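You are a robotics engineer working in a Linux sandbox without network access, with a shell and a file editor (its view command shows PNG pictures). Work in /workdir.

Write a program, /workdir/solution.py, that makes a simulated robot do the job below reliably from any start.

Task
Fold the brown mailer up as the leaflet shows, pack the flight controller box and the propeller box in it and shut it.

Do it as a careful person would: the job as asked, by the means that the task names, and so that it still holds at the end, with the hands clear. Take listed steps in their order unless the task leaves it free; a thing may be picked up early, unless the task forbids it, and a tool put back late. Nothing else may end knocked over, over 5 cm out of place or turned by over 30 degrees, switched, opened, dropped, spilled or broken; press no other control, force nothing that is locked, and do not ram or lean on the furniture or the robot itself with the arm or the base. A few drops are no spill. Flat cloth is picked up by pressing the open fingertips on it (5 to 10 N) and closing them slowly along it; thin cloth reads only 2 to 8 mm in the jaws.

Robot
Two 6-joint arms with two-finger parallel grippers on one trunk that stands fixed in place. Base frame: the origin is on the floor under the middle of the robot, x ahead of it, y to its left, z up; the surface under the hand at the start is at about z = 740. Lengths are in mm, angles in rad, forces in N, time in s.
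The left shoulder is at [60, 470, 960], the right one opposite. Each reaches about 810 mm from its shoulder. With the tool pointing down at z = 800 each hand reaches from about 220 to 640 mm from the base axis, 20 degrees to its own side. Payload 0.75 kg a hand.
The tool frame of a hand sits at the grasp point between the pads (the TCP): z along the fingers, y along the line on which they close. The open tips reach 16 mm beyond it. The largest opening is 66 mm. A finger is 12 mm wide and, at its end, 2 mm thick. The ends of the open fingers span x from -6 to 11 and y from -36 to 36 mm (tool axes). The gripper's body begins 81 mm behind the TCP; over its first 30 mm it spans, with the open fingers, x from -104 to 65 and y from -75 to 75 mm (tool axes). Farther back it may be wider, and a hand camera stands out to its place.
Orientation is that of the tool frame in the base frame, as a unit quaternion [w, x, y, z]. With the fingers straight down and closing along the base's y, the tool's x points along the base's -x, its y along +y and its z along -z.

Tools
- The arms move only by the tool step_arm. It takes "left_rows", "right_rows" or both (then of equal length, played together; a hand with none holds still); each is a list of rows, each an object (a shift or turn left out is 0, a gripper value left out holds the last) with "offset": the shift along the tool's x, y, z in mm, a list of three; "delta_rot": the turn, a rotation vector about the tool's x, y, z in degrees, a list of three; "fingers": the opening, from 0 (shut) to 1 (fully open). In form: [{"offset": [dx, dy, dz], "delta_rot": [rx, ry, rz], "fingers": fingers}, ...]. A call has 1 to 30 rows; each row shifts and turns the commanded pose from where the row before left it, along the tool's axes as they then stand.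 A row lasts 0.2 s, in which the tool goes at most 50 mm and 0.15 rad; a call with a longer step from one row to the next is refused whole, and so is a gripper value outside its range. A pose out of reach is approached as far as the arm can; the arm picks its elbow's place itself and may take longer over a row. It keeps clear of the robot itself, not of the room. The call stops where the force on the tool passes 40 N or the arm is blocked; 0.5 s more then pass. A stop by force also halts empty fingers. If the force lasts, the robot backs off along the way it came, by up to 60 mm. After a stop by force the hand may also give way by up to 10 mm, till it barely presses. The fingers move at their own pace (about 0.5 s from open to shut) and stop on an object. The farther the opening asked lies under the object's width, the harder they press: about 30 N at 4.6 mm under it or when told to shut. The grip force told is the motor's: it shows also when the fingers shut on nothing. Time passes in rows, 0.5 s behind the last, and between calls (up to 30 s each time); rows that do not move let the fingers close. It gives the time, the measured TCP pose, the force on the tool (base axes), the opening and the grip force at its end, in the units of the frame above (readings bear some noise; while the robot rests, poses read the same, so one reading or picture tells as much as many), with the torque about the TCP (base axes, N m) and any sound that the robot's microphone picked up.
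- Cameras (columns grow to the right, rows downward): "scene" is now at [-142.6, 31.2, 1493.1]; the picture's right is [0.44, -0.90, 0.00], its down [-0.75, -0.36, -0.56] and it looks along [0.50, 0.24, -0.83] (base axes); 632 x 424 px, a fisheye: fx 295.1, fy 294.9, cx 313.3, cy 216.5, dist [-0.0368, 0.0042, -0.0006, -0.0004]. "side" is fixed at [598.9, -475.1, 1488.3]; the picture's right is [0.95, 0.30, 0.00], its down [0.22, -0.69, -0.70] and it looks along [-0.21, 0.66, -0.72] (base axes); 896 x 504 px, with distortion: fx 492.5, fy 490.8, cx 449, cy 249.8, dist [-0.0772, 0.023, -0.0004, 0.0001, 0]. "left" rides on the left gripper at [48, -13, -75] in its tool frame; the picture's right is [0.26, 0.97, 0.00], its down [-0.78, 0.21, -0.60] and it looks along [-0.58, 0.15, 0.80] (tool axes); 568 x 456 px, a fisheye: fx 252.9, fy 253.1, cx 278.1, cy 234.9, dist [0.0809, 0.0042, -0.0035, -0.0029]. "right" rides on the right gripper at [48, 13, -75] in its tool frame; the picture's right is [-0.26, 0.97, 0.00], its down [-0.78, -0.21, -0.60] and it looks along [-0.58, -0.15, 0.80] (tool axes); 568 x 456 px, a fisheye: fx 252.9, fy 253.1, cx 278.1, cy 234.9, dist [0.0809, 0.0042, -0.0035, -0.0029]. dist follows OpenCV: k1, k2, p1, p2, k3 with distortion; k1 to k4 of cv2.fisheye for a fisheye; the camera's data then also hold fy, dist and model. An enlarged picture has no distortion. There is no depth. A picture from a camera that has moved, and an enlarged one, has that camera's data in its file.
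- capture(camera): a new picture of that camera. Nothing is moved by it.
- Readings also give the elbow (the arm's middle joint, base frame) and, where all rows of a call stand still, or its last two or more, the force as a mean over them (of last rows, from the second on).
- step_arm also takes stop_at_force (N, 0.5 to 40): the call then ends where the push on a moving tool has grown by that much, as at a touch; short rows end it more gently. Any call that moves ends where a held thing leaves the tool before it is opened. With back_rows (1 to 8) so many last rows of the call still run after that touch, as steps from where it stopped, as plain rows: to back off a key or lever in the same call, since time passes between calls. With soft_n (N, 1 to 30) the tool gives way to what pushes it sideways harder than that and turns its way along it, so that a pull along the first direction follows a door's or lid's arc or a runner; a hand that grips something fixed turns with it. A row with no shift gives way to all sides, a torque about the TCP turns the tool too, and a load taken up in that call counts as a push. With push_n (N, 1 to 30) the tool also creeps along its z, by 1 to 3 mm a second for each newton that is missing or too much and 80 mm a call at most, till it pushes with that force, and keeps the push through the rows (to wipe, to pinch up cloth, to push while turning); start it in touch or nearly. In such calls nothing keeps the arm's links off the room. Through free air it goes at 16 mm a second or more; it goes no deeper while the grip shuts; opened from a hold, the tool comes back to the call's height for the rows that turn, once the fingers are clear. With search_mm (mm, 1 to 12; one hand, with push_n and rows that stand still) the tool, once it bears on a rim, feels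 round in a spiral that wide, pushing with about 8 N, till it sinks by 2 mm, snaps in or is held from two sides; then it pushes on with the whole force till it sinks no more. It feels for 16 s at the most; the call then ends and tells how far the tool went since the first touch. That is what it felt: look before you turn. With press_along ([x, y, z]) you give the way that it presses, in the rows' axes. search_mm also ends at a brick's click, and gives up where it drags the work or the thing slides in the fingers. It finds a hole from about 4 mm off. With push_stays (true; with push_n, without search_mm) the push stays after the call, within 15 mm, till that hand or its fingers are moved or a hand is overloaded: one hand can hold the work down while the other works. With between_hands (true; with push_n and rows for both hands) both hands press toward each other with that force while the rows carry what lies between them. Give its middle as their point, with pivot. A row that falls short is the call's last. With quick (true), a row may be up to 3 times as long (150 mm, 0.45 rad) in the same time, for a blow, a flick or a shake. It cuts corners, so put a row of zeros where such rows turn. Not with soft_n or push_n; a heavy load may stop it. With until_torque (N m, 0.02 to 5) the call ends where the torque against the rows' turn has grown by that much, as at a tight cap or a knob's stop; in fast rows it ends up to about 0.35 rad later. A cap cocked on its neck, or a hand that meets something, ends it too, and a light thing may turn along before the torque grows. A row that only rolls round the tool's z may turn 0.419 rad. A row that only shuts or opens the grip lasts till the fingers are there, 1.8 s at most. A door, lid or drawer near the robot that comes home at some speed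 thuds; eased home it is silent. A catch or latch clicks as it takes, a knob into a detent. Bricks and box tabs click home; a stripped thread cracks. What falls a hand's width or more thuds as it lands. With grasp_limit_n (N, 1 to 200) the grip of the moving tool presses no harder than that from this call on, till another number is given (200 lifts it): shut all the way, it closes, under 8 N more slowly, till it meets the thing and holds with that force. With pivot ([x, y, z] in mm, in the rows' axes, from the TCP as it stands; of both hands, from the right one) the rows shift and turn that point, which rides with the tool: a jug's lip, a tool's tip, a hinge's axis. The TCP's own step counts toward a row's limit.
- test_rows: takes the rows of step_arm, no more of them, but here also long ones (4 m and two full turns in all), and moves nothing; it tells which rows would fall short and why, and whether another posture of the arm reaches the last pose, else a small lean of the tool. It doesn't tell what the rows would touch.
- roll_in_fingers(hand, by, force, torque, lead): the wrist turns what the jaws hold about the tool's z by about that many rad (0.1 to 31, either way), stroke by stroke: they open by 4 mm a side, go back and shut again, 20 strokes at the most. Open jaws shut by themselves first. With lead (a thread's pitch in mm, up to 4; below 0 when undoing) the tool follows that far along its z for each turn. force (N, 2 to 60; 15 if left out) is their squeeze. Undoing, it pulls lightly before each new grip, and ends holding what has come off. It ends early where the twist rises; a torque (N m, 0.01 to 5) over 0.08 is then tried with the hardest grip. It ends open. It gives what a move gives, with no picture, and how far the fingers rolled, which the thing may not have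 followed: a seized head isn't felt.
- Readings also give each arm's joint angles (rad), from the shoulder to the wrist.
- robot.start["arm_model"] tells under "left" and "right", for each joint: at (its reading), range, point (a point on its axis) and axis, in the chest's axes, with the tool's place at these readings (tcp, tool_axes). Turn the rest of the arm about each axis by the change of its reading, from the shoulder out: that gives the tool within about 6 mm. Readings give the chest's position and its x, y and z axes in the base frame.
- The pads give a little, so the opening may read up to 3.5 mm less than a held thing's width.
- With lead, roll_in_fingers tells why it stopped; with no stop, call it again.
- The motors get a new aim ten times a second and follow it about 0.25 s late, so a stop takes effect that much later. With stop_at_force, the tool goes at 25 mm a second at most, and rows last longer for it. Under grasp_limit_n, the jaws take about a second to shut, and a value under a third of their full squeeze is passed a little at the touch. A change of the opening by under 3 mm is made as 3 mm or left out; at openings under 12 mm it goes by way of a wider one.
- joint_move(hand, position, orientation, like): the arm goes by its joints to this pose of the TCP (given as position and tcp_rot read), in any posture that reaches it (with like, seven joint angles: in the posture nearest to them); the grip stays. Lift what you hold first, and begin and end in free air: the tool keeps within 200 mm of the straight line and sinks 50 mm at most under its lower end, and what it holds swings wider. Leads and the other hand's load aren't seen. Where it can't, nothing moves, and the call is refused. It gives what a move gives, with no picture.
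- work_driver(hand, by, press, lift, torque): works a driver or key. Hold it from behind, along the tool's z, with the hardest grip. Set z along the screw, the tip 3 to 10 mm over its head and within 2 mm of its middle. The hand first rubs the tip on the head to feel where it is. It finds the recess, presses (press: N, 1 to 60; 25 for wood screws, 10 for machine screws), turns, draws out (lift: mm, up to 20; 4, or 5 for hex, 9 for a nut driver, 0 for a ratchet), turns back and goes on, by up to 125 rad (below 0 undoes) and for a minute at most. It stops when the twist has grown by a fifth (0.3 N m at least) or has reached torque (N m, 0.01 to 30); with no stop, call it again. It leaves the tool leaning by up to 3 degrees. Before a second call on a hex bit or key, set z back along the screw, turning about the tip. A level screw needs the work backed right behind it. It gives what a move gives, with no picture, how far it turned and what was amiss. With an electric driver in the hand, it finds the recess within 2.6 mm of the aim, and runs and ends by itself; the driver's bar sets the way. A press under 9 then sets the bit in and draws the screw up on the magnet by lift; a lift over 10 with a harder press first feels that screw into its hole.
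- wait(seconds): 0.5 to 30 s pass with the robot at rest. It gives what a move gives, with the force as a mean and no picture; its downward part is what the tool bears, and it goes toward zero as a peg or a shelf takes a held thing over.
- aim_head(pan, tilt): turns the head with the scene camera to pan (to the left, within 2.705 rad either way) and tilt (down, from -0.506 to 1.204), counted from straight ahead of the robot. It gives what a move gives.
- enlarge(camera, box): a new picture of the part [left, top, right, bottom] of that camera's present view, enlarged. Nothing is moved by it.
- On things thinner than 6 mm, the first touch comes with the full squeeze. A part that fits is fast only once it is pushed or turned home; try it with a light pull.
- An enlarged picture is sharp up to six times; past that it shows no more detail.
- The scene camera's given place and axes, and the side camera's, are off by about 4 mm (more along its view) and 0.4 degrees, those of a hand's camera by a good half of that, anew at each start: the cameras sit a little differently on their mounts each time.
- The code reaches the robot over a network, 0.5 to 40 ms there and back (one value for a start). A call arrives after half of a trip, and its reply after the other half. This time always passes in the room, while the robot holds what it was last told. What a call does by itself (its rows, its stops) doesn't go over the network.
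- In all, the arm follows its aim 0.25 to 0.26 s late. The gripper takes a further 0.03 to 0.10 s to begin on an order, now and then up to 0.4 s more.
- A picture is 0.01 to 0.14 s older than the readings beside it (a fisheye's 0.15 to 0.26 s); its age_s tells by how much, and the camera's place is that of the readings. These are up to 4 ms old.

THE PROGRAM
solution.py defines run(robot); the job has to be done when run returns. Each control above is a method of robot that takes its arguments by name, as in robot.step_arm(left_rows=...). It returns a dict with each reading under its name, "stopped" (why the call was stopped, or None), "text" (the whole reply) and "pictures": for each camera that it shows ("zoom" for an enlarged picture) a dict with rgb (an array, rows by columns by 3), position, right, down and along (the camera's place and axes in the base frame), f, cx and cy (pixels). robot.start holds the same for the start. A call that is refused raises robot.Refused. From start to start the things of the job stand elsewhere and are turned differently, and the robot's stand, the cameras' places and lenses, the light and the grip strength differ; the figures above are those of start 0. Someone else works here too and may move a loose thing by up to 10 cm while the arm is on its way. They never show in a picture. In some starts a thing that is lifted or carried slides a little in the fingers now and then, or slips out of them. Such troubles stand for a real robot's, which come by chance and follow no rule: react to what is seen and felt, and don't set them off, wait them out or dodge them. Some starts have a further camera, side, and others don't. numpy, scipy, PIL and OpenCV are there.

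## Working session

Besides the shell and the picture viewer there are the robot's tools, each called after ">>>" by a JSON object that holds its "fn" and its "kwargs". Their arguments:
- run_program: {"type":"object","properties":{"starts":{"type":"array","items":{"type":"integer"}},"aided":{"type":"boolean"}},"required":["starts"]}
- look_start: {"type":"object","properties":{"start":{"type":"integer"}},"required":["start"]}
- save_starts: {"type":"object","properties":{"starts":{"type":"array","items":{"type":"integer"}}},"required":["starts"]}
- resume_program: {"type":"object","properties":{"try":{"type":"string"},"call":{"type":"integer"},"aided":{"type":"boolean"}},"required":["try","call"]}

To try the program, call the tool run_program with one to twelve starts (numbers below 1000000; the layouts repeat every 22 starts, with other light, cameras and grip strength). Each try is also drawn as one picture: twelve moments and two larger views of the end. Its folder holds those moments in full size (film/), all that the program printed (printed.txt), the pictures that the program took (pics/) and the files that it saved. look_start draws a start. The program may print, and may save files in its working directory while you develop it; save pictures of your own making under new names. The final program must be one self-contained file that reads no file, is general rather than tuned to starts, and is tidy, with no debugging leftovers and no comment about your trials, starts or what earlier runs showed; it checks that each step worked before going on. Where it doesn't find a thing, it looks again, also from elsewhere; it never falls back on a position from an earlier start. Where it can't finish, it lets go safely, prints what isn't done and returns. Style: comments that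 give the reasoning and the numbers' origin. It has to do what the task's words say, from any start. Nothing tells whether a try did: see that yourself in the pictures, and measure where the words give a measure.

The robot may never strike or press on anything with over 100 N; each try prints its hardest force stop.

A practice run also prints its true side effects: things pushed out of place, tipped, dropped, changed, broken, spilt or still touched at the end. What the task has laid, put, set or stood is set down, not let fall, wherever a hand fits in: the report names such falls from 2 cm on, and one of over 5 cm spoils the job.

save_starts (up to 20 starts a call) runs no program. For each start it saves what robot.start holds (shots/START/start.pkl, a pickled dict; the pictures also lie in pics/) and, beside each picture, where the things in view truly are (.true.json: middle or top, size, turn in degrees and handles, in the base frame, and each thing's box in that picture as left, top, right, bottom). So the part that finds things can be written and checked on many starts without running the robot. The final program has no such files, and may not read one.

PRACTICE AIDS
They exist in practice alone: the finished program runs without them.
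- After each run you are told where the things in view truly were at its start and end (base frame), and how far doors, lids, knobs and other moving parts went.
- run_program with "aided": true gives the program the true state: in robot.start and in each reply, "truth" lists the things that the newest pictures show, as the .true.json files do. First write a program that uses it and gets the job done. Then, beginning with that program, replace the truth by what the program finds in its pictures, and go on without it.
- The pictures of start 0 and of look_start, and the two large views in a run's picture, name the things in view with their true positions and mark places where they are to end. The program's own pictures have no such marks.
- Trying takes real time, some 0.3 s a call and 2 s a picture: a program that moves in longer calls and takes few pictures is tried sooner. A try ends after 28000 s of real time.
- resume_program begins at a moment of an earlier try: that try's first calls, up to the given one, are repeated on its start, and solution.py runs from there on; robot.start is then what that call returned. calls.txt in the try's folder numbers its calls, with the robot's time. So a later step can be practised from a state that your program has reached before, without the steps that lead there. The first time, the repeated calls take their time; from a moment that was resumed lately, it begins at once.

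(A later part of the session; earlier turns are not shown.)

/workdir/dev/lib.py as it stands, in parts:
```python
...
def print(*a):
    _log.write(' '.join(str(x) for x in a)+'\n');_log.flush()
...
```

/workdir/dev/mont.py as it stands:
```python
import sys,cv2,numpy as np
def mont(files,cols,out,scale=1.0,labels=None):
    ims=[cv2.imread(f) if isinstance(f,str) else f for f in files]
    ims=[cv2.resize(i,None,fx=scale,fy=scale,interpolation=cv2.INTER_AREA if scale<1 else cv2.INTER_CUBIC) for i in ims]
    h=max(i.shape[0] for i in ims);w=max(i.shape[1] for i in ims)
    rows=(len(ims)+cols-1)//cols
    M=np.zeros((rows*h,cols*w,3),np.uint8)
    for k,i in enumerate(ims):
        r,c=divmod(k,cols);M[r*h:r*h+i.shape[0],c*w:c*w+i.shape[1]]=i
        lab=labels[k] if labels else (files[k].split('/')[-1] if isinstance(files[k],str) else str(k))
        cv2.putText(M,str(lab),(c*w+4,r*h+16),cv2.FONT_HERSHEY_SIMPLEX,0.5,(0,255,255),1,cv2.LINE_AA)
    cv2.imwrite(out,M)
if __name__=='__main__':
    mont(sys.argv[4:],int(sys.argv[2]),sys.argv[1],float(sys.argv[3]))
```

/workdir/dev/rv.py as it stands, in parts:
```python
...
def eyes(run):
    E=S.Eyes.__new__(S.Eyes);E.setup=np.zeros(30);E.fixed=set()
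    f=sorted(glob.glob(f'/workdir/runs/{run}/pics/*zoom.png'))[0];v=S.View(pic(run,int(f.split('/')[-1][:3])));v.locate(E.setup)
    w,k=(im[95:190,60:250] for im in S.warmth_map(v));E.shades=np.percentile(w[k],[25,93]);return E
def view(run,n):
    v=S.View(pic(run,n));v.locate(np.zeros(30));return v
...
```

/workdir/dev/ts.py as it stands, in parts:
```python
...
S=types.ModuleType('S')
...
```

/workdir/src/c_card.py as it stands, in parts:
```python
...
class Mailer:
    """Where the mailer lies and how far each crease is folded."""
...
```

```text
truly, at the end (base frame, mm): brown mailer middle [376.0, 64.0, 741.0], turned -93.0 degrees; flight controller box middle [377.0, 36.0, 752.0], turned -3.0 degrees; brown mailer inside top [380.0, 64.0, 743.0], turned -93.0 degrees; propeller box middle [379.0, 105.0, 752.0], turned 178.0 degrees; small white pack middle [298.0, -347.0, 749.0], turned -94.0 degrees; small red pack middle [298.0, -295.0, 749.0], turned -87.0 degrees; small red pack middle [378.0, -347.0, 749.0], turned -93.0 degrees; small blue pack middle [378.0, -295.0, 749.0], turned -92.0 degrees; small blue pack middle [298.0, -243.0, 749.0], turned -88.0 degrees; small white pack middle [378.0, -243.0, 749.0], turned -86.0 degrees; pack caddy middle [501.0, -295.0, 745.0], turned -90.0 degrees; brown mailer right wall top middle [372.0, -26.0, 805.0], turned to 83.3 degrees (shut 90.0, open 0.0); brown mailer right outer wall middle [372.0, -30.0, 773.0], turned to 89.6 degrees (shut 90.0, open 0.0); brown mailer right front ear middle [340.0, -25.0, 772.0], turned to 89.5 degrees (shut 90.0, open 0.0); brown mailer right inner wall middle [372.0, -23.0, 774.0], turned to 96.0 degrees (shut 90.0, open 0.0); brown mailer right back ear middle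 [403.0, -28.0, 771.0], turned to 89.5 degrees (shut 90.0, open 0.0)
truly, parts that move: brown mailer right inner wall turns from 90 (shut) to 0 (open) degrees: 0 at the start, 0 to 106.7 on the way, 96 at the end; brown mailer right wall top turns from 90 (shut) to 0 (open) degrees: 0 at the start, 0 to 98.8 on the way, 83.3 at the end; brown mailer left inner wall turns from 90 (shut) to 0 (open) degrees: 0 at the start, -0.1 to 106.6 on the way, 97.4 at the end; brown mailer right outer wall turns from 90 (shut) to 0 (open) degrees: -0 at the start, -0.1 to 90.5 on the way, 89.6 at the end; brown mailer left wall top turns from 90 (shut) to 0 (open) degrees: 0 at the start, 0 to 97.8 on the way, 81.9 at the end; brown mailer left outer wall turns from 90 (shut) to 0 (open) degrees: -0 at the start, -2.1 to 90.4 on the way, 89.6 at the end; brown mailer right back ear turns from 90 (shut) to 0 (open) degrees: 0 at the start, -74 to 172 on the way, 89.5 at the end; brown mailer left back ear turns from 90 (shut) to 0 (open) degrees: 0 at the start, -74 to 167.3 on the way, 89.5 at the end
The mailer is folded, packed and shut.

start 206: the program ran to its end; ended at 1034 s after 456 calls; force stops 0; side effects: none; picture: runs/057_start206/film.png
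truly, at the start (base frame, mm): brown mailer middle [355.0, 134.0, 741.0], turned -79.0 degrees; flight controller box middle [349.0, -163.0, 749.0], turned 75.0 degrees; brown mailer inside top [359.0, 135.0, 743.0], turned -79.0 degrees; propeller box middle [530.0, 399.0, 749.0], turned -17.0 degrees; brown mailer right front ear middle [291.0, 5.0, 741.0], turned to -0.0 degrees (shut 90.0, open 0.0); brown mailer right outer wall middle [378.0, 11.0, 741.0], turned to -0.0 degrees (shut 90.0, open 0.0); brown mailer right wall top middle [384.0, -23.0, 741.0], turned to 0.0 degrees (shut 90.0, open 0.0); brown mailer right inner wall middle [391.0, -57.0, 741.0], turned to 0.0 degrees (shut 90.0, open 0.0); brown mailer left inner wall middle [319.0, 325.0, 741.0], turned to 0.0 degrees (shut 90.0, open 0.0); brown mailer front wall middle [269.0, 118.0, 741.0], turned to 0.0 degrees (shut 90.0, open 0.0); brown mailer left wall top middle [325.0, 291.0, 741.0], turned to 0.0 degrees (shut 90.0, open 0.0); brown mailer left back ear middle [419.0, 263.0, 741.0], turned to 0.0 degrees (shut 90.0, open 0.0); brown mailer left outer wall middle [332.0, 257.0, 741.0], turned to -0.0 degrees (shut 90.0, open 0.0); brown mailer left lid wing middle [507.0, 270.0, 741.0], turned to 0.0 degrees (shut 90.0, open 0.0); brown mailer right back ear middle [461.0, 37.0, 741.0], turned to 0.0 degrees (shut 90.0, open 0.0); small blue pack middle [298.0, -243.0, 749.0], turned -88.0 degrees
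truly, at the end (base frame, mm): brown mailer middle [370.0, 69.0, 741.0], turned -95.0 degrees; flight controller box middle [368.0, 40.0, 752.0], turned -5.0 degrees; brown mailer inside top [373.0, 69.0, 743.0], turned -95.0 degrees; propeller box middle [373.0, 105.0, 752.0], turned -5.0 degrees; small red pack middle [298.0, -295.0, 749.0], turned -87.0 degrees; small white pack middle [298.0, -347.0, 749.0], turned -94.0 degrees; small blue pack middle [378.0, -295.0, 749.0], turned -92.0 degrees; small red pack middle [378.0, -347.0, 749.0], turned -93.0 degrees; small blue pack middle [298.0, -243.0, 749.0], turned -88.0 degrees; small white pack middle [378.0, -243.0, 749.0], turned -86.0 degrees; pack caddy middle [501.0, -295.0, 745.0], turned -90.0 degrees; brown mailer right wall top middle [362.0, -20.0, 805.0], turned to 81.2 degrees (shut 90.0, open 0.0); brown mailer right outer wall middle [362.0, -24.0, 773.0], turned to 89.6 degrees (shut 90.0, open 0.0); brown mailer right front ear middle [331.0, -18.0, 772.0], turned to 89.5 degrees (shut 90.0, open 0.0); brown mailer right inner wall middle [363.0, -17.0, 775.0], turned to 98.0 degrees (shut 90.0, open 0.0); brown mailer right back ear middle [393.0, -23.0, 771.0], turned to 89.5 degrees (shut 90.0, open 0.0)
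truly, parts that move: brown mailer right front ear turns from 90 (shut) to 0 (open) degrees: -0 at the start, -41.8 to 172 on the way, 89.5 at the end; brown mailer right outer wall turns from 90 (shut) to 0 (open) degrees: -0 at the start, -0.1 to 90.5 on the way, 89.6 at the end; brown mailer right wall top turns from 90 (shut) to 0 (open) degrees: 0 at the start, 0 to 98.8 on the way, 81.2 at the end; brown mailer right inner wall turns from 90 (shut) to 0 (open) degrees: 0 at the start, 0 to 109.5 on the way, 98 at the end; brown mailer left inner wall turns from 90 (shut) to 0 (open) degrees: 0 at the start, -0.1 to 109.7 on the way, 101.1 at the end; brown mailer front wall turns from 90 (shut) to 0 (open) degrees: 0 at the start, 0 to 150.2 on the way, 89.2 at the end; brown mailer left wall top turns from 90 (shut) to 0 (open) degrees: 0 at the start, 0 to 80.1 on the way, 78.1 at the end; brown mailer left back ear turns from 90 (shut) to 0 (open) degrees: 0 at the start, -74.8 to 172 on the way, 89.5 at the end
The mailer is folded, packed and shut.

start 207: the program ran to its end; ended at 1051 s after 465 calls; force stops 0; side effects: none; picture: runs/057_start207/film.png
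truly, at the start (base frame, mm): brown mailer middle [384.0, 177.0, 741.0], turned -46.0 degrees; flight controller box middle [392.0, -68.0, 749.0], turned -66.0 degrees; brown mailer inside top [387.0, 180.0, 743.0], turned -46.0 degrees; propeller box middle [307.0, 442.0, 749.0], turned 31.0 degrees; brown mailer front wall middle [322.0, 116.0, 741.0], turned to 0.0 degrees (shut 90.0, open 0.0); brown mailer right front ear middle [402.0, 34.0, 741.0], turned to -0.0 degrees (shut 90.0, open 0.0); brown mailer left front ear middle [242.0, 199.0, 741.0], turned to -0.0 degrees (shut 90.0, open 0.0); brown mailer right outer wall middle [472.0, 88.0, 741.0], turned to -0.0 degrees (shut 90.0, open 0.0); brown mailer right wall top middle [496.0, 63.0, 741.0], turned to 0.0 degrees (shut 90.0, open 0.0); brown mailer left inner wall middle [249.0, 316.0, 741.0], turned to 0.0 degrees (shut 90.0, open 0.0); brown mailer left wall top middle [273.0, 292.0, 741.0], turned to -0.0 degrees (shut 90.0, open 0.0); brown mailer left back ear middle [366.0, 320.0, 741.0], turned to 0.0 degrees (shut 90.0, open 0.0); brown mailer left outer wall middle [297.0, 267.0, 741.0], turned to -0.0 degrees (shut 90.0, open 0.0); brown mailer right inner wall middle [520.0, 38.0, 741.0], turned to 0.0 degrees (shut 90.0, open 0.0); brown mailer left lid wing middle [436.0, 375.0, 741.0], turned to 0.0 degrees (shut 90.0, open 0.0); small blue pack middle [298.0, -243.0, 749.0], turned -88.0 degrees
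truly, at the end (base frame, mm): brown mailer middle [380.0, 66.0, 741.0], turned -91.0 degrees; flight controller box middle [377.0, 38.0, 752.0], turned -2.0 degrees; brown mailer inside top [384.0, 66.0, 743.0], turned -91.0 degrees; propeller box middle [385.0, 104.0, 752.0], turned 179.0 degrees; small red pack middle [298.0, -295.0, 749.0], turned -87.0 degrees; small white pack middle [298.0, -347.0, 749.0], turned -94.0 degrees; small blue pack middle [378.0, -295.0, 749.0], turned -92.0 degrees; small red pack middle [378.0, -347.0, 749.0], turned -93.0 degrees; small blue pack middle [298.0, -243.0, 749.0], turned -88.0 degrees; small white pack middle [378.0, -243.0, 749.0], turned -86.0 degrees; pack caddy middle [501.0, -295.0, 745.0], turned -90.0 degrees; brown mailer right wall top middle [378.0, -24.0, 805.0], turned to 80.9 degrees (shut 90.0, open 0.0); brown mailer right outer wall middle [378.0, -28.0, 773.0], turned to 89.6 degrees (shut 90.0, open 0.0); brown mailer right front ear middle [347.0, -24.0, 772.0], turned to 89.5 degrees (shut 90.0, open 0.0); brown mailer right inner wall middle [379.0, -21.0, 775.0], turned to 98.4 degrees (shut 90.0, open 0.0); brown mailer right lid wing middle [380.0, -14.0, 779.0], turned to 96.4 degrees (shut 90.0, open 0.0)
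truly, parts that move: brown mailer front wall turns from 90 (shut) to 0 (open) degrees: 0 at the start, 0 to 149.8 on the way, 89.2 at the end; brown mailer right front ear turns from 90 (shut) to 0 (open) degrees: -0 at the start, -39.8 to 172 on the way, 89.5 at the end; brown mailer left front ear turns from 90 (shut) to 0 (open) degrees: -0 at the start, -37.9 to 172 on the way, 89.5 at the end; brown mailer right outer wall turns from 90 (shut) to 0 (open) degrees: -0 at the start, -0.1 to 90.5 on the way, 89.6 at the end; brown mailer right wall top turns from 90 (shut) to 0 (open) degrees: 0 at the start, 0 to 98.9 on the way, 80.9 at the end; brown mailer left inner wall turns from 90 (shut) to 0 (open) degrees: 0 at the start, 0 to 109.8 on the way, 97.5 at the end; brown mailer left wall top turns from 90 (shut) to 0 (open) degrees: -0 at the start, -0.2 to 97.9 on the way, 81.8 at the end; brown mailer left back ear turns from 90 (shut) to 0 (open) degrees: 0 at the start, -74.1 to 172 on the way, 89.5 at the end
The mailer is folded, packed and shut.

start 208: the program ran to its end; ended at 969 s after 419 calls; force stops 0; side effects: none; picture: runs/057_start208/film.png
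truly, at the start (base frame, mm): brown mailer middle [332.0, 104.0, 741.0], turned -94.0 degrees; flight controller box middle [411.0, -163.0, 749.0], turned 106.0 degrees; brown mailer inside top [336.0, 103.0, 743.0], turned -94.0 degrees; propeller box middle [289.0, 433.0, 749.0], turned -72.0 degrees; brown mailer right outer wall middle [323.0, -21.0, 741.0], turned to -0.0 degrees (shut 90.0, open 0.0); brown mailer right front ear middle [237.0, -4.0, 741.0], turned to -0.0 degrees (shut 90.0, open 0.0); brown mailer right wall top middle [320.0, -56.0, 741.0], turned to 0.0 degrees (shut 90.0, open 0.0); brown mailer right inner wall middle [318.0, -90.0, 741.0], turned to 0.0 degrees (shut 90.0, open 0.0); brown mailer front wall middle [245.0, 110.0, 741.0], turned to -0.0 degrees (shut 90.0, open 0.0); brown mailer right back ear middle [410.0, -17.0, 741.0], turned to 0.0 degrees (shut 90.0, open 0.0); brown mailer left inner wall middle [346.0, 297.0, 741.0], turned to 0.0 degrees (shut 90.0, open 0.0); brown mailer back wall middle [420.0, 97.0, 741.0], turned to -0.0 degrees (shut 90.0, open 0.0); brown mailer left wall top middle [344.0, 263.0, 741.0], turned to 0.0 degrees (shut 90.0, open 0.0); brown mailer right lid wing middle [499.0, -14.0, 741.0], turned to 0.0 degrees (shut 90.0, open 0.0); small blue pack middle [298.0, -243.0, 749.0], turned -88.0 degrees; brown mailer left outer wall middle [341.0, 228.0, 741.0], turned to -0.0 degrees (shut 90.0, open 0.0)
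truly, at the end (base frame, mm): brown mailer middle [373.0, 68.0, 741.0], turned -91.0 degrees; flight controller box middle [374.0, 39.0, 752.0], turned 179.0 degrees; brown mailer inside top [377.0, 68.0, 743.0], turned -91.0 degrees; propeller box middle [375.0, 105.0, 752.0], turned 178.0 degrees; small red pack middle [298.0, -295.0, 749.0], turned -87.0 degrees; small white pack middle [298.0, -347.0, 749.0], turned -94.0 degrees; small blue pack middle [378.0, -295.0, 749.0], turned -92.0 degrees; small red pack middle [378.0, -347.0, 749.0], turned -93.0 degrees; small blue pack middle [298.0, -243.0, 749.0], turned -88.0 degrees; small white pack middle [378.0, -243.0, 749.0], turned -86.0 degrees; pack caddy middle [501.0, -295.0, 745.0], turned -90.0 degrees; brown mailer right wall top middle [371.0, -22.0, 805.0], turned to 81.0 degrees (shut 90.0, open 0.0); brown mailer right outer wall middle [371.0, -25.0, 773.0], turned to 89.6 degrees (shut 90.0, open 0.0); brown mailer right front ear middle [339.0, -21.0, 772.0], turned to 89.5 degrees (shut 90.0, open 0.0); brown mailer right inner wall middle [371.0, -18.0, 775.0], turned to 98.3 degrees (shut 90.0, open 0.0); brown mailer right lid wing middle [372.0, -12.0, 779.0], turned to 95.0 degrees (shut 90.0, open 0.0)
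truly, parts that move: brown mailer right outer wall turns from 90 (shut) to 0 (open) degrees: -0 at the start, -0.1 to 90.5 on the way, 89.6 at the end; brown mailer right front ear turns from 90 (shut) to 0 (open) degrees: -0 at the start, -40.1 to 172 on the way, 89.5 at the end; brown mailer right wall top turns from 90 (shut) to 0 (open) degrees: 0 at the start, 0 to 98.8 on the way, 81 at the end; brown mailer right inner wall turns from 90 (shut) to 0 (open) degrees: 0 at the start, -0.1 to 107.9 on the way, 98.3 at the end; brown mailer front wall turns from 90 (shut) to 0 (open) degrees: -0 at the start, -0 to 149.8 on the way, 89.2 at the end; brown mailer right back ear turns from 90 (shut) to 0 (open) degrees: 0 at the start, -71.6 to 172 on the way, 89.5 at the end; brown mailer left inner wall turns from 90 (shut) to 0 (open) degrees: 0 at the start, -0.1 to 105.3 on the way, 98 at the end; brown mailer back wall turns from 90 (shut) to 0 (open) degrees: -0 at the start, -0.1 to 159 on the way, 91.2 at the end
The mailer is folded, packed and shut.

start 209: the program ran to its end; ended at 1020 s after 447 calls; force stops 0; side effects: none; picture: runs/057_start209/film.png
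truly, at the start (base frame, mm): brown mailer middle [361.0, 126.0, 741.0], turned -120.0 degrees; flight controller box middle [367.0, -126.0, 749.0], turned 122.0 degrees; brown mailer inside top [365.0, 124.0, 743.0], turned -120.0 degrees; propeller box middle [301.0, 499.0, 749.0], turned 129.0 degrees; brown mailer right wall top middle [281.0, -11.0, 741.0], turned to 0.0 degrees (shut 90.0, open 0.0); brown mailer right outer wall middle [298.0, 19.0, 741.0], turned to -0.0 degrees (shut 90.0, open 0.0); brown mailer right inner wall middle [263.0, -41.0, 741.0], turned to 0.0 degrees (shut 90.0, open 0.0); brown mailer left inner wall middle [460.0, 294.0, 741.0], turned to 0.0 degrees (shut 90.0, open 0.0); brown mailer right back ear middle [378.0, -17.0, 741.0], turned to 0.0 degrees (shut 90.0, open 0.0); brown mailer right front ear middle [229.0, 71.0, 741.0], turned to -0.0 degrees (shut 90.0, open 0.0); brown mailer left front ear middle [345.0, 269.0, 741.0], turned to -0.0 degrees (shut 90.0, open 0.0); brown mailer left wall top middle [442.0, 264.0, 741.0], turned to 0.0 degrees (shut 90.0, open 0.0); brown mailer left outer wall middle [425.0, 234.0, 741.0], turned to -0.0 degrees (shut 90.0, open 0.0); brown mailer right lid wing middle [459.0, -53.0, 741.0], turned to 0.0 degrees (shut 90.0, open 0.0); brown mailer back wall middle [438.0, 82.0, 741.0], turned to -0.0 degrees (shut 90.0, open 0.0); brown mailer front wall middle [286.0, 171.0, 741.0], turned to 0.0 degrees (shut 90.0, open 0.0)
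truly, at the end (base frame, mm): brown mailer middle [380.0, 69.0, 741.0], turned -94.0 degrees; flight controller box middle [376.0, 40.0, 752.0], turned 176.0 degrees; brown mailer inside top [384.0, 69.0, 743.0], turned -94.0 degrees; propeller box middle [381.0, 106.0, 752.0], turned -4.0 degrees; small white pack middle [298.0, -347.0, 749.0], turned -94.0 degrees; small red pack middle [298.0, -295.0, 749.0], turned -87.0 degrees; small red pack middle [378.0, -347.0, 749.0], turned -93.0 degrees; small blue pack middle [378.0, -295.0, 749.0], turned -92.0 degrees; small blue pack middle [298.0, -243.0, 749.0], turned -88.0 degrees; small white pack middle [378.0, -243.0, 749.0], turned -86.0 degrees; pack caddy middle [501.0, -295.0, 745.0], turned -90.0 degrees; brown mailer right wall top middle [374.0, -21.0, 805.0], turned to 80.3 degrees (shut 90.0, open 0.0); brown mailer right outer wall middle [374.0, -25.0, 773.0], turned to 89.6 degrees (shut 90.0, open 0.0); brown mailer right front ear middle [342.0, -19.0, 772.0], turned to 89.5 degrees (shut 90.0, open 0.0); brown mailer right inner wall middle [374.0, -17.0, 775.0], turned to 98.9 degrees (shut 90.0, open 0.0); brown mailer right back ear middle [405.0, -23.0, 771.0], turned to 89.5 degrees (shut 90.0, open 0.0)
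truly, parts that move: brown mailer right wall top turns from 90 (shut) to 0 (open) degrees: 0 at the start, 0 to 99 on the way, 80.3 at the end; brown mailer right outer wall turns from 90 (shut) to 0 (open) degrees: -0 at the start, -0.1 to 90.5 on the way, 89.6 at the end; brown mailer right inner wall turns from 90 (shut) to 0 (open) degrees: 0 at the start, -0.1 to 111 on the way, 98.9 at the end; brown mailer left inner wall turns from 90 (shut) to 0 (open) degrees: 0 at the start, -0.1 to 105 on the way, 97.2 at the end; brown mailer right back ear turns from 90 (shut) to 0 (open) degrees: 0 at the start, -73.2 to 167.9 on the way, 89.5 at the end; brown mailer right front ear turns from 90 (shut) to 0 (open) degrees: -0 at the start, -39 to 172 on the way, 89.5 at the end; brown mailer left front ear turns from 90 (shut) to 0 (open) degrees: -0 at the start, -33.9 to 172 on the way, 89.5 at the end; brown mailer left wall top turns from 90 (shut) to 0 (open) degrees: 0 at the start, 0 to 98.9 on the way, 82.1 at the end
The mailer is folded, packed and shut.

start 210: the program ran to its end; ended at 1050 s after 467 calls; force stops 0; side effects: none; picture: runs/057_start210/film.png
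truly, at the start (base frame, mm): brown mailer middle [391.0, 174.0, 741.0], turned -132.0 degrees; flight controller box middle [316.0, -163.0, 749.0], turned -32.0 degrees; brown mailer inside top [394.0, 171.0, 743.0], turned -132.0 degrees; propeller box middle [366.0, 424.0, 749.0], turned 163.0 degrees; brown mailer right inner wall middle [261.0, 29.0, 741.0], turned to 0.0 degrees (shut 90.0, open 0.0); brown mailer right wall top middle [284.0, 55.0, 741.0], turned to 0.0 degrees (shut 90.0, open 0.0); brown mailer right outer wall middle [307.0, 80.0, 741.0], turned to -0.0 degrees (shut 90.0, open 0.0); brown mailer right back ear middle [378.0, 30.0, 741.0], turned to 0.0 degrees (shut 90.0, open 0.0); brown mailer left front ear middle [403.0, 317.0, 741.0], turned to -0.0 degrees (shut 90.0, open 0.0); brown mailer right front ear middle [250.0, 146.0, 741.0], turned to -0.0 degrees (shut 90.0, open 0.0); brown mailer right lid wing middle [451.0, -22.0, 741.0], turned to 0.0 degrees (shut 90.0, open 0.0); brown mailer front wall middle [326.0, 232.0, 741.0], turned to 0.0 degrees (shut 90.0, open 0.0); brown mailer left outer wall middle [474.0, 267.0, 741.0], turned to -0.0 degrees (shut 90.0, open 0.0); brown mailer back wall middle [456.0, 115.0, 741.0], turned to -0.0 degrees (shut 90.0, open 0.0); brown mailer left wall top middle [498.0, 292.0, 741.0], turned to 0.0 degrees (shut 90.0, open 0.0); brown mailer left inner wall middle [520.0, 318.0, 741.0], turned to 0.0 degrees (shut 90.0, open 0.0)
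truly, at the end (base frame, mm): brown mailer middle [376.0, 69.0, 741.0], turned -90.0 degrees; flight controller box middle [378.0, 39.0, 752.0], turned 179.0 degrees; brown mailer inside top [380.0, 69.0, 743.0], turned -90.0 degrees; propeller box middle [377.0, 107.0, 752.0], turned -180.0 degrees; small red pack middle [298.0, -295.0, 749.0], turned -87.0 degrees; small white pack middle [298.0, -347.0, 749.0], turned -94.0 degrees; small blue pack middle [378.0, -295.0, 749.0], turned -92.0 degrees; small red pack middle [378.0, -347.0, 749.0], turned -93.0 degrees; small blue pack middle [298.0, -243.0, 749.0], turned -88.0 degrees; small white pack middle [378.0, -243.0, 749.0], turned -86.0 degrees; pack caddy middle [501.0, -295.0, 745.0], turned -90.0 degrees; brown mailer right wall top middle [376.0, -22.0, 805.0], turned to 80.8 degrees (shut 90.0, open 0.0); brown mailer right front ear middle [344.0, -22.0, 772.0], turned to 89.5 degrees (shut 90.0, open 0.0); brown mailer right outer wall middle [376.0, -25.0, 773.0], turned to 89.6 degrees (shut 90.0, open 0.0); brown mailer right inner wall middle [376.0, -18.0, 775.0], turned to 98.5 degrees (shut 90.0, open 0.0); brown mailer right lid wing middle [377.0, -10.0, 779.0], turned to 98.4 degrees (shut 90.0, open 0.0)
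truly, parts that move: brown mailer right inner wall turns from 90 (shut) to 0 (open) degrees: 0 at the start, 0 to 109.2 on the way, 98.5 at the end; brown mailer right wall top turns from 90 (shut) to 0 (open) degrees: 0 at the start, 0 to 98.9 on the way, 80.8 at the end; brown mailer right outer wall turns from 90 (shut) to 0 (open) degrees: -0 at the start, -0.1 to 90.5 on the way, 89.6 at the end; brown mailer right back ear turns from 90 (shut) to 0 (open) degrees: 0 at the start, -73.6 to 171.4 on the way, 89.5 at the end; brown mailer left front ear turns from 90 (shut) to 0 (open) degrees: -0 at the start, -34.9 to 172 on the way, 89.5 at the end; brown mailer right front ear turns from 90 (shut) to 0 (open) degrees: -0 at the start, -39 to 172 on the way, 89.5 at the end; brown mailer right lid wing turns from 90 (shut) to 0 (open) degrees: 0 at the start, 0 to 172 on the way, 98.4 at the end; brown mailer front wall turns from 90 (shut) to 0 (open) degrees: 0 at the start, 0 to 149.5 on the way, 89.2 at the end
The mailer is folded, packed and shut.

start 211: the program ran to its end; ended at 959 s after 411 calls; force stops 0; side effects: none; picture: runs/057_start211/film.png
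truly, at the start (base frame, mm): brown mailer middle [352.0, 108.0, 741.0], turned -111.0 degrees; flight controller box middle [400.0, -145.0, 749.0], turned 100.0 degrees; brown mailer inside top [355.0, 107.0, 743.0], turned -111.0 degrees; propeller box middle [335.0, 379.0, 749.0], turned -175.0 degrees; brown mailer left inner wall middle [420.0, 290.0, 741.0], turned to 0.0 degrees (shut 90.0, open 0.0); brown mailer left wall top middle [408.0, 258.0, 741.0], turned to 0.0 degrees (shut 90.0, open 0.0); brown mailer left front ear middle [311.0, 246.0, 741.0], turned to -0.0 degrees (shut 90.0, open 0.0); brown mailer left outer wall middle [396.0, 225.0, 741.0], turned to -0.0 degrees (shut 90.0, open 0.0); brown mailer right wall top middle [295.0, -41.0, 741.0], turned to 0.0 degrees (shut 90.0, open 0.0); brown mailer right inner wall middle [283.0, -73.0, 741.0], turned to 0.0 degrees (shut 90.0, open 0.0); brown mailer right outer wall middle [307.0, -9.0, 741.0], turned to -0.0 degrees (shut 90.0, open 0.0); brown mailer left back ear middle [473.0, 185.0, 741.0], turned to 0.0 degrees (shut 90.0, open 0.0); brown mailer right front ear middle [230.0, 31.0, 741.0], turned to -0.0 degrees (shut 90.0, open 0.0); brown mailer right back ear middle [392.0, -30.0, 741.0], turned to 0.0 degrees (shut 90.0, open 0.0); brown mailer front wall middle [270.0, 139.0, 741.0], turned to 0.0 degrees (shut 90.0, open 0.0); brown mailer back wall middle [434.0, 77.0, 741.0], turned to -0.0 degrees (shut 90.0, open 0.0)
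truly, at the end (base frame, mm): brown mailer middle [371.0, 67.0, 741.0], turned -93.0 degrees; flight controller box middle [371.0, 38.0, 752.0], turned 177.0 degrees; brown mailer inside top [375.0, 67.0, 743.0], turned -93.0 degrees; propeller box middle [374.0, 103.0, 752.0], turned -3.0 degrees; small white pack middle [298.0, -347.0, 749.0], turned -94.0 degrees; small red pack middle [298.0, -295.0, 749.0], turned -87.0 degrees; small red pack middle [378.0, -347.0, 749.0], turned -93.0 degrees; small blue pack middle [378.0, -295.0, 749.0], turned -92.0 degrees; small blue pack middle [298.0, -243.0, 749.0], turned -88.0 degrees; small white pack middle [378.0, -243.0, 749.0], turned -86.0 degrees; pack caddy middle [501.0, -295.0, 745.0], turned -90.0 degrees; brown mailer right wall top middle [366.0, -23.0, 805.0], turned to 81.4 degrees (shut 90.0, open 0.0); brown mailer right outer wall middle [366.0, -27.0, 773.0], turned to 89.6 degrees (shut 90.0, open 0.0); brown mailer right front ear middle [335.0, -22.0, 772.0], turned to 89.5 degrees (shut 90.0, open 0.0); brown mailer right inner wall middle [367.0, -19.0, 775.0], turned to 97.9 degrees (shut 90.0, open 0.0); brown mailer right lid wing middle [368.0, -14.0, 779.0], turned to 93.3 degrees (shut 90.0, open 0.0)
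truly, parts that move: brown mailer left inner wall turns from 90 (shut) to 0 (open) degrees: 0 at the start, 0 to 111.1 on the way, 98 at the end; brown mailer left wall top turns from 90 (shut) to 0 (open) degrees: 0 at the start, 0 to 98.9 on the way, 81.3 at the end; brown mailer left front ear turns from 90 (shut) to 0 (open) degrees: -0 at the start, -35.1 to 172 on the way, 89.5 at the end; brown mailer left outer wall turns from 90 (shut) to 0 (open) degrees: -0 at the start, -3.2 to 90.5 on the way, 89.6 at the end; brown mailer right wall top turns from 90 (shut) to 0 (open) degrees: 0 at the start, 0 to 98.9 on the way, 81.4 at the end; brown mailer right inner wall turns from 90 (shut) to 0 (open) degrees: 0 at the start, 0 to 110.4 on the way, 97.9 at the end; brown mailer right outer wall turns from 90 (shut) to 0 (open) degrees: -0 at the start, -0.1 to 90.5 on the way, 89.6 at the end; brown mailer left back ear turns from 90 (shut) to 0 (open) degrees: 0 at the start, -74 to 171.6 on the way, 89.5 at the end
The mailer is folded, packed and shut.
```

View /workdir/runs/057_start204/film.png

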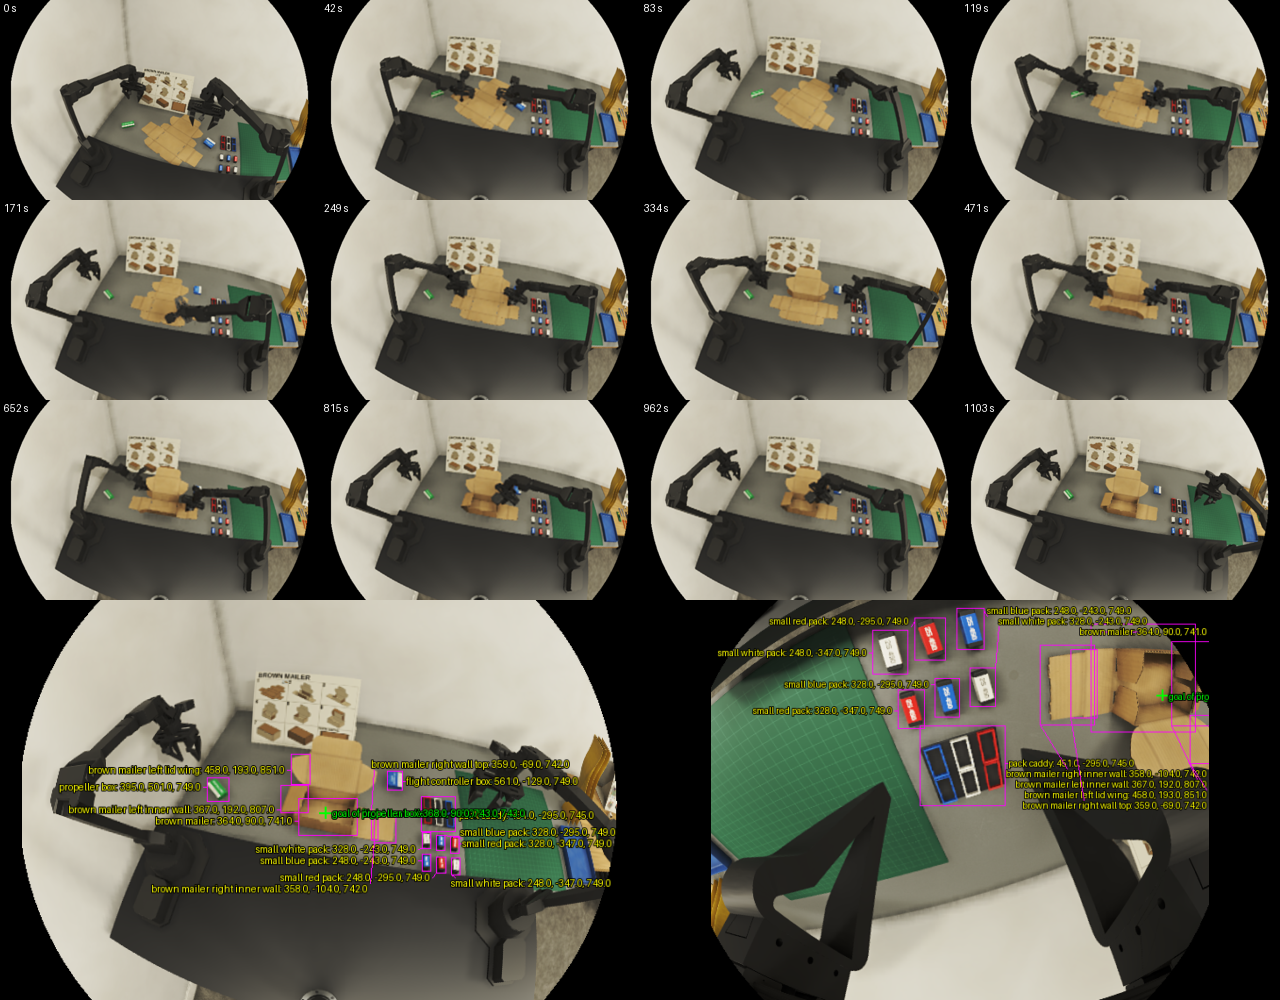

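```bash
cd /workdir; cat dev/rv.py; cat dev/x3.py; ls runs/057_start204/pics | grep zoom.png | tr '\n' ' '; head -5 runs/057_start204/calls.txt | cut -c1-200
```

```text
"""replay helpers for pictures of a final-build run"""
from ts import S,np,types
import json,cv2,glob
S.trace=S.check=S.keep=lambda *a,**k:None;S.D=types.SimpleNamespace(stage=lambda n:0,told=lambda:'')
def pic(run,n,cam='zoom'):
    b=f'/workdir/runs/{run}/pics/{n:03d}_{cam}';p=json.load(open(b+'.json'));p['rgb']=cv2.imread(b+'.png')[...,::-1].copy();return p
def eyes(run):
    E=S.Eyes.__new__(S.Eyes);E.setup=np.zeros(30);E.fixed=set()
    f=sorted(glob.glob(f'/workdir/runs/{run}/pics/*zoom.png'))[0];v=S.View(pic(run,int(f.split('/')[-1][:3])));v.locate(E.setup)
    w,k=(im[95:190,60:250] for im in S.warmth_map(v));E.shades=np.percentile(w[k],[25,93]);return E
def view(run,n):
    v=S.View(pic(run,n));v.locate(np.zeros(30));return v
def draw(m,v,k=1.5):
    im=cv2.convertScaleAbs(np.ascontiguousarray(v.picture['rgb'][...,::-1]),alpha=k);e=S.Edges(m,v)
    for p,c in zip(e.pixels,e.on_card): cv2.circle(im,tuple((p*16).round().astype(int)),20,(255,0,0) if c else (0,255,0),-1,cv2.LINE_AA,4)
    return im
def show(m): return f'{m.origin[:2].round()} {m.heading:.0f} '+' '.join(f'{S.ab(c)}={a:.0f}' for c,a in m.angles.items() if abs(a)>2.5 and c in('lid','flap','left wing','right wing'))
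TRAY={f'{s} {e} ear':90 for s in('left','right') for e in('front','back')}|{f'{s} {p}':a for s in('left','right') for p,a in(('outer',90),('top',81),('inner',99))}|{'back':89.5,'front':89.5}
from rv import *
run='055_start107';E=eyes(run);E.mailer=S.Mailer(373,68,-90,TRAY|{'lid':-25});E.fixed=set(TRAY);ims=[]
def look(n,ex,within=180):
    v=view(run,n);E.look(ex,v,within);print(n,show(E.mailer));ims.append(draw(E.mailer,v));return v
look(490,{'lid':-17,'flap':65});look(510,{'lid':-15,'flap':65,'left wing':95})
a=0
for n in(519,521,523,525,527):
    a+=17;look(n,{'lid':E.mailer.angles['lid']+2,'right wing':a},16);a=E.mailer.angles['right wing']
known=E.mailer
v=look(535,{'lid':-15,'flap':65,'right wing':95})
for c,rng in(('right wing',np.arange(30,125,8)),('lid',np.arange(-30,20,5))):
    out=[]
    for ang in rng:
        e=S.Edges(S.Mailer(*E.mailer.origin[:2],E.mailer.heading,E.mailer.angles|{c:ang}),v);_,st,dk=e.contrast(2);out.append(f'{ang}:{np.sum((np.minimum(st.max(axis=1),30)-12)*~dk.any(axis=1)):.0f}')
    print(c,*out)
from mont import mont
mont([i[120:520,100:560] for i in ims],4,'/workdir/view/a.png',1.0)
005_zoom.png 006_zoom.png 041_zoom.png 042_zoom.png 063_zoom.png 064_zoom.png 079_zoom.png 094_zoom.png 096_zoom.png 097_zoom.png 114_zoom.png 116_zoom.png 130_zoom.png 138_zoom.png 151_zoom.png 166_zoom.png 182_zoom.png 196_zoom.png 210_zoom.png 223_zoom.png 245_zoom.png 258_zoom.png 270_zoom.png 282_zoom.png 295_zoom.png 308_zoom.png 321_zoom.png 338_zoom.png 351_zoom.png 363_zoom.png 388_zoom.png 401_zoom.png 434_zoom.png 467_zoom.png 499_zoom.png 532_zoom.png 564_zoom.png 1 1.2 s aim_head
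2 2.8 s wait
3 2.8 s capture
4 6.0 s step_arm
5 6.0 s enlarge
```

```bash
cd /workdir && python3 dev/mont.py view/a.png 5 0.55 $(for n in 130 138 151 166 182 196 210 223 245 258 270 282 295 308 321 338 351 363 388 401 434 467 499 532 564; do echo runs/057_start204/pics/${n}_zoom.png; done) && grep -n wait runs/057_start204/calls.txt | awk '{printf "%s:%s ", $1,$2}' | cut -c1-900; echo; grep -n enlarge runs/057_start204/calls.txt | awk '{printf "%s:%s ", $1,$2}'
```

```text
2:2:2.8 8:8:11.6 13:13:23.1 18:18:35.6 22:22:42.7 26:26:47.5 30:30:51.6 37:37:63.3 80:80:141.1 146:146:296.1 203:203:423.5 287:287:564.0 291:291:577.1 315:315:626.8 326:326:658.8 330:330:672.2 

5:5:6.0 6:6:6.9 34:34:56.2 35:35:56.8 50:50:94.5 51:51:95.0 63:63:115.8 75:75:134.6 77:77:135.8 78:78:136.5 92:92:162.6 94:94:164.0 106:106:188.4 113:113:198.6 124:124:227.0 137:137:251.8 151:151:306.8 164:164:331.4 177:177:349.6 189:189:374.2 208:208:433.2 220:220:456.9 231:231:473.6 243:243:491.5 255:255:508.7 267:267:526.0 280:280:544.0 295:295:584.6 308:308:606.6 319:319:634.8 342:342:704.4 354:354:729.8 386:386:805.7 417:417:879.5 448:448:951.5 479:479:1025.7 510:510:1100.0 
```

View /workdir/view/a.png

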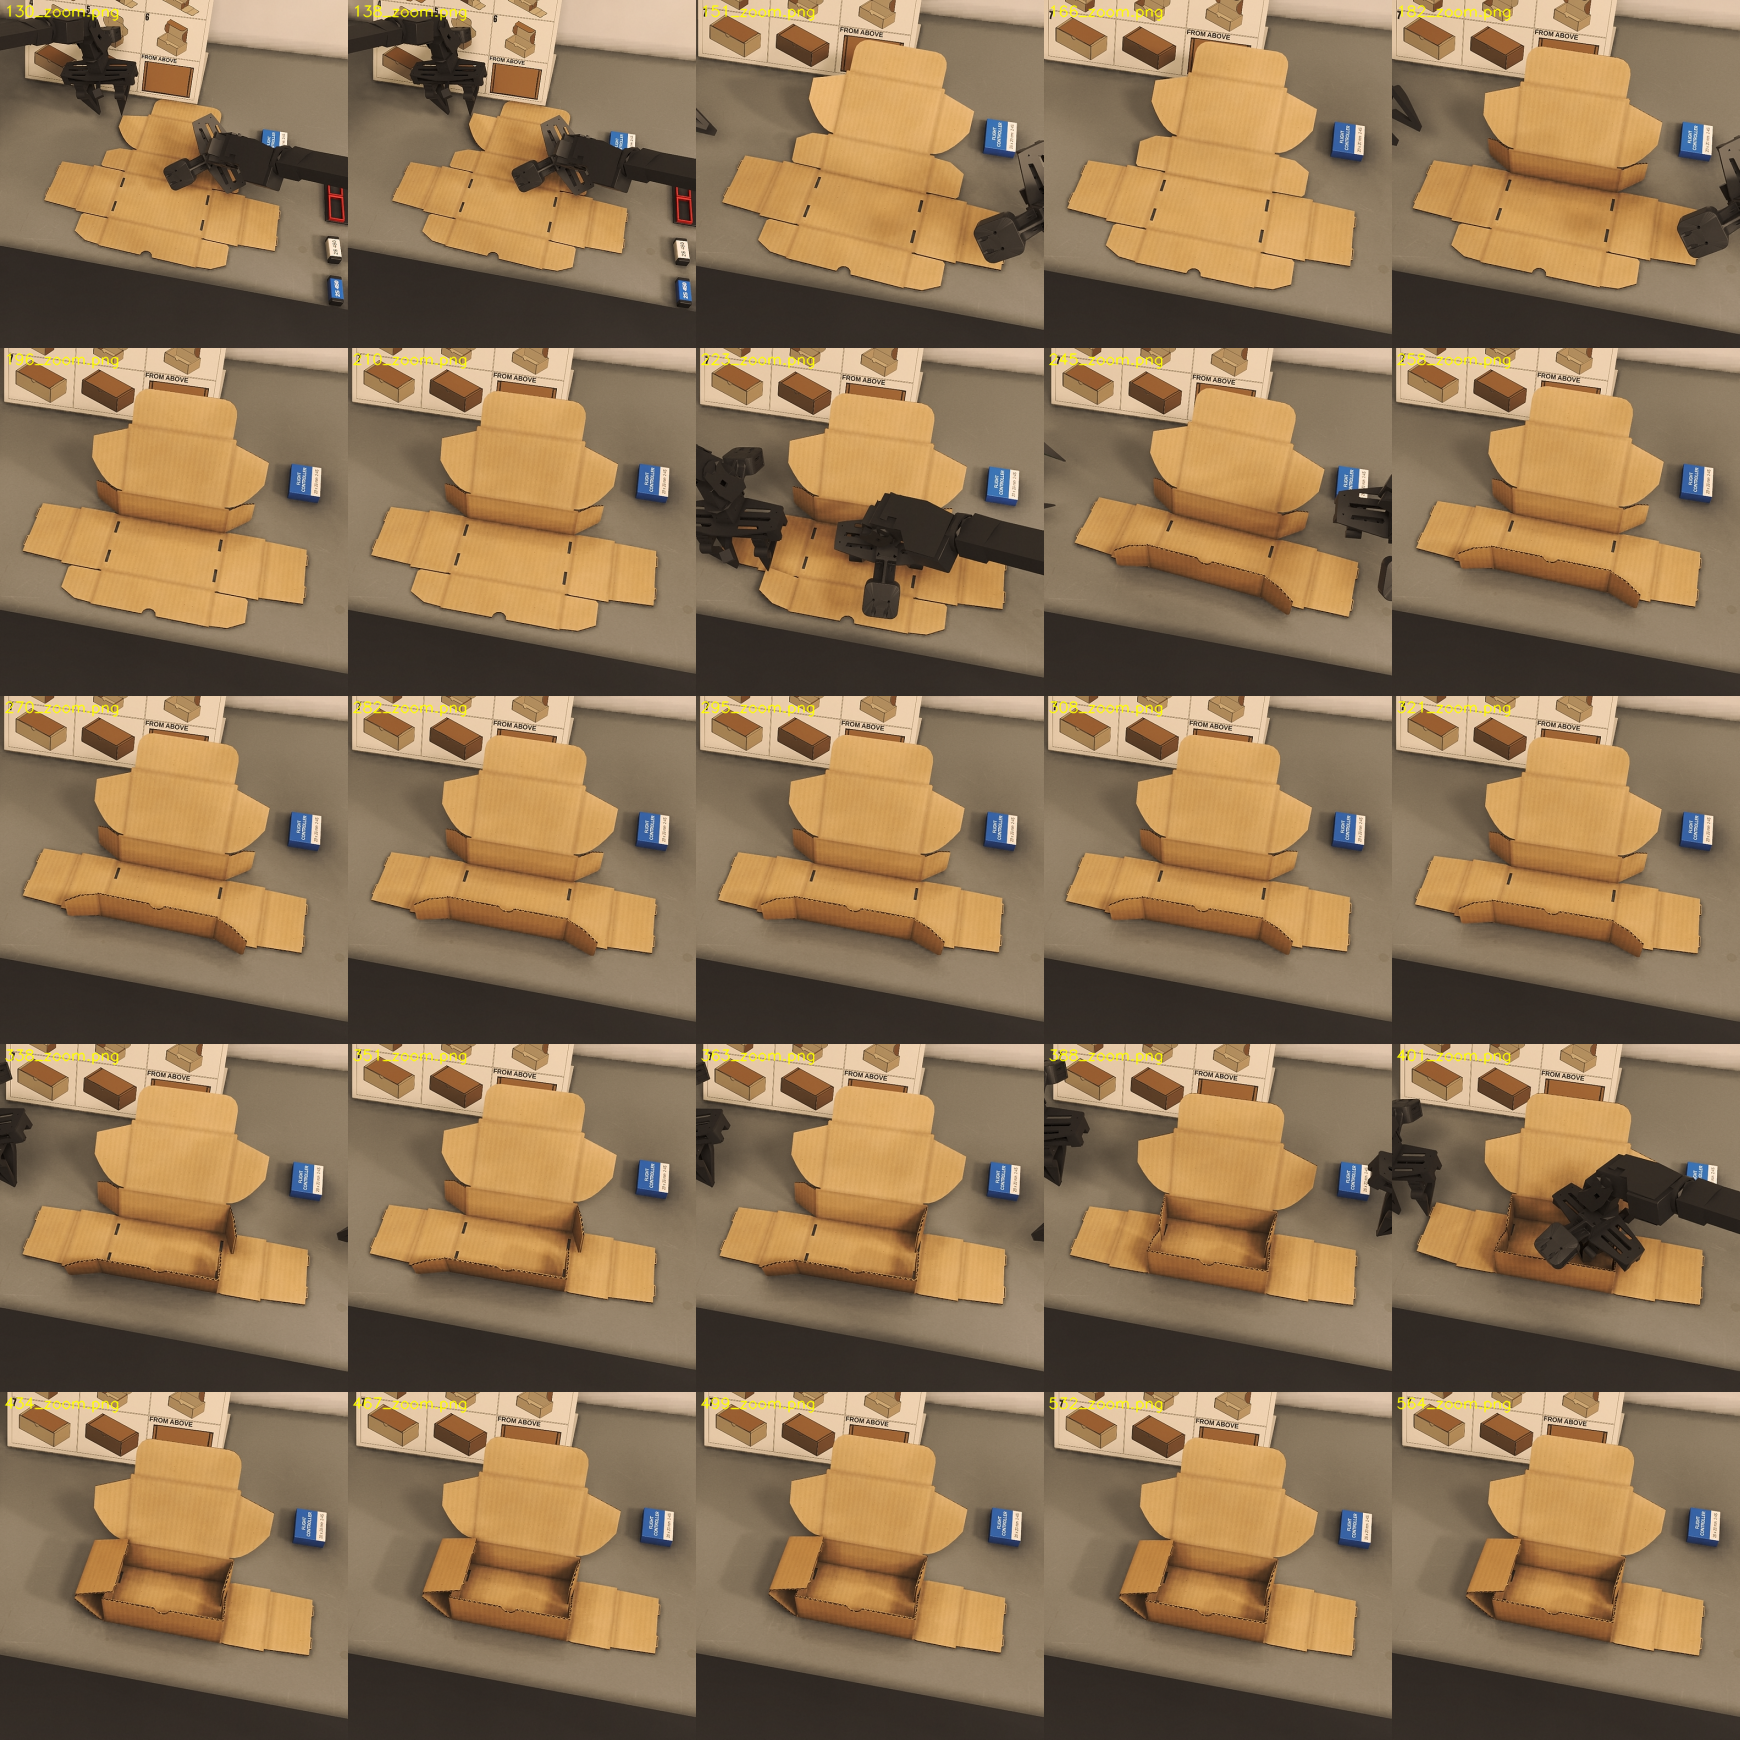

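```bash
cd /workdir/dev && cat > x4.py <<'EOF'
from rv import *
run='057_start204';E=eyes(run);E.mailer=S.Mailer(380,84,-90,{'back':42,'lid':-3,'left wing':7});ims=[]
def look(n,ex=None,within=180):
    v=view(run,n);E.look(ex,v,within);m=E.mailer;print(n,m.origin[:2].round(1),round(m.heading,1),' '.join(f'{S.ab(c)}={a:.0f}' for c,a in m.angles.items() if abs(a)>2.5));return v
look(151,{'back':42,'lid':2,'left wing':20});look(166)
look(182,{'back':88,'lid':-20,'left wing':20});look(196);look(210)
look(245,{'front':88,'left front ear':-12,'right front ear':-20})
for n in(258,270,282,295,308,321): look(n)
e=lambda s:{'front':86,'back':86,f'{s} back ear':92,f'{s} front ear':92}
look(338,e('right'));look(351);look(363,e('right'));look(388,e('left'))
for n in(434,467,499,532,564): look(n,{'left outer':45,'left inner':50,'left top':40})
EOF
python3 x4.py; cat ../runs/057_start204/pics/258_zoom.json | cut -c1-600; ls ../runs/057_start204
```

```text
151 [367.9  74.6] -94.4 back=26 lid=17 LW=22
166 [371.8  75.2] -91.9 back=25 lid=15 LW=21
182 [372.3  79.6] -91.8 back=92 lid=-30 LW=7
196 [371.9  82.8] -91.1 back=93 lid=-35
210 [366.3  80.1] -90.3 back=93 lid=-38
245 [371.8  78.5] -95.9 front=88 back=90 lid=-38 LFE=-15 LW=-3 RFE=-24
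258 [370.9  80.9] -92.2 front=88 back=89 lid=-37 LFE=-15 LW=-3 RFE=-23
270 [372.8  83.7] -91.8 front=88 back=89 lid=-37 LFE=-15 LW=-3 RFE=-24
282 [368.5  81.1] -90.8 front=88 back=89 lid=-37 LFE=-15 LW=-3 RFE=-24
295 [369.2  82.9] -90.6 front=88 back=88 lid=-37 LFE=-15 LW=-3 RFE=-24
308 [369.1  83.4] -90.2 front=88 back=88 lid=-37 LFE=-15 LW=-3 RFE=-24
321 [364.2  79.5] -89.7 front=88 back=88 lid=-37 LFE=-15 LW=-3 RFE=-24
338 [363.1  83.5] -90.0 front=75 back=83 lid=-38 LFE=-15 LW=-3 RFE=95 RBE=74
351 [362.4  81.2] -89.8 front=75 back=83 lid=-37 LFE=-16 LW=-3 RFE=95 RBE=72
363 [362.2  83.3] -89.6 front=75 back=83 lid=-38 LFE=-15 LW=-3 RFE=95 RBE=95
388 [363.2  82.8] -89.8 front=89 back=95 lid=-33 LFE=95 LBE=97 RFE=96 RBE=96
434 [360.5  81.7] -90.7 front=88 back=94 lid=-34 LFE=95 LBE=97 LO=51 LT=55 LI=50 RFE=95 RBE=95
467 [361.1  83.5] -90.9 front=87 back=93 lid=-35 LFE=95 LBE=97 LO=51 LT=53 LI=54 RFE=95 RBE=95
499 [363.3  86.6] -91.5 front=85 back=92 lid=-36 LFE=95 LBE=97 LO=52 LT=53 LI=55 RFE=94 RBE=94
532 [361.   85.4] -91.0 front=84 back=92 lid=-37 LFE=98 LBE=97 LO=51 LT=52 LI=56 RFE=94 RBE=94
564 [359.2  86.5] -91.5 front=85 back=89 lid=-36 LFE=99 LBE=97 LO=51 LT=52 LI=56 RFE=94 RBE=94
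{"position": [-135.0, 14.7, 1495.6], "right": [0.1997, -0.9799, 0.0], "down": [-0.7955, -0.1621, -0.5838], "along": [0.5721, 0.1166, -0.8119], "f": 1022.4, "cx": 259.6, "cy": 335.8, "age_s": 0.194}
calls.txt
film
film.png
pics
printed.txt
solution.py
```

>>> {"fn": "save_starts", "kwargs": {"starts": [204,200]}}

```text
shots/204: start.pkl, pics/000_scene.true.json, pics/000_right.true.json, pics/000_left.true.json, pics/000_side.true.json
shots/200: start.pkl, pics/000_scene.true.json, pics/000_right.true.json, pics/000_left.true.json, pics/000_side.true.json
```

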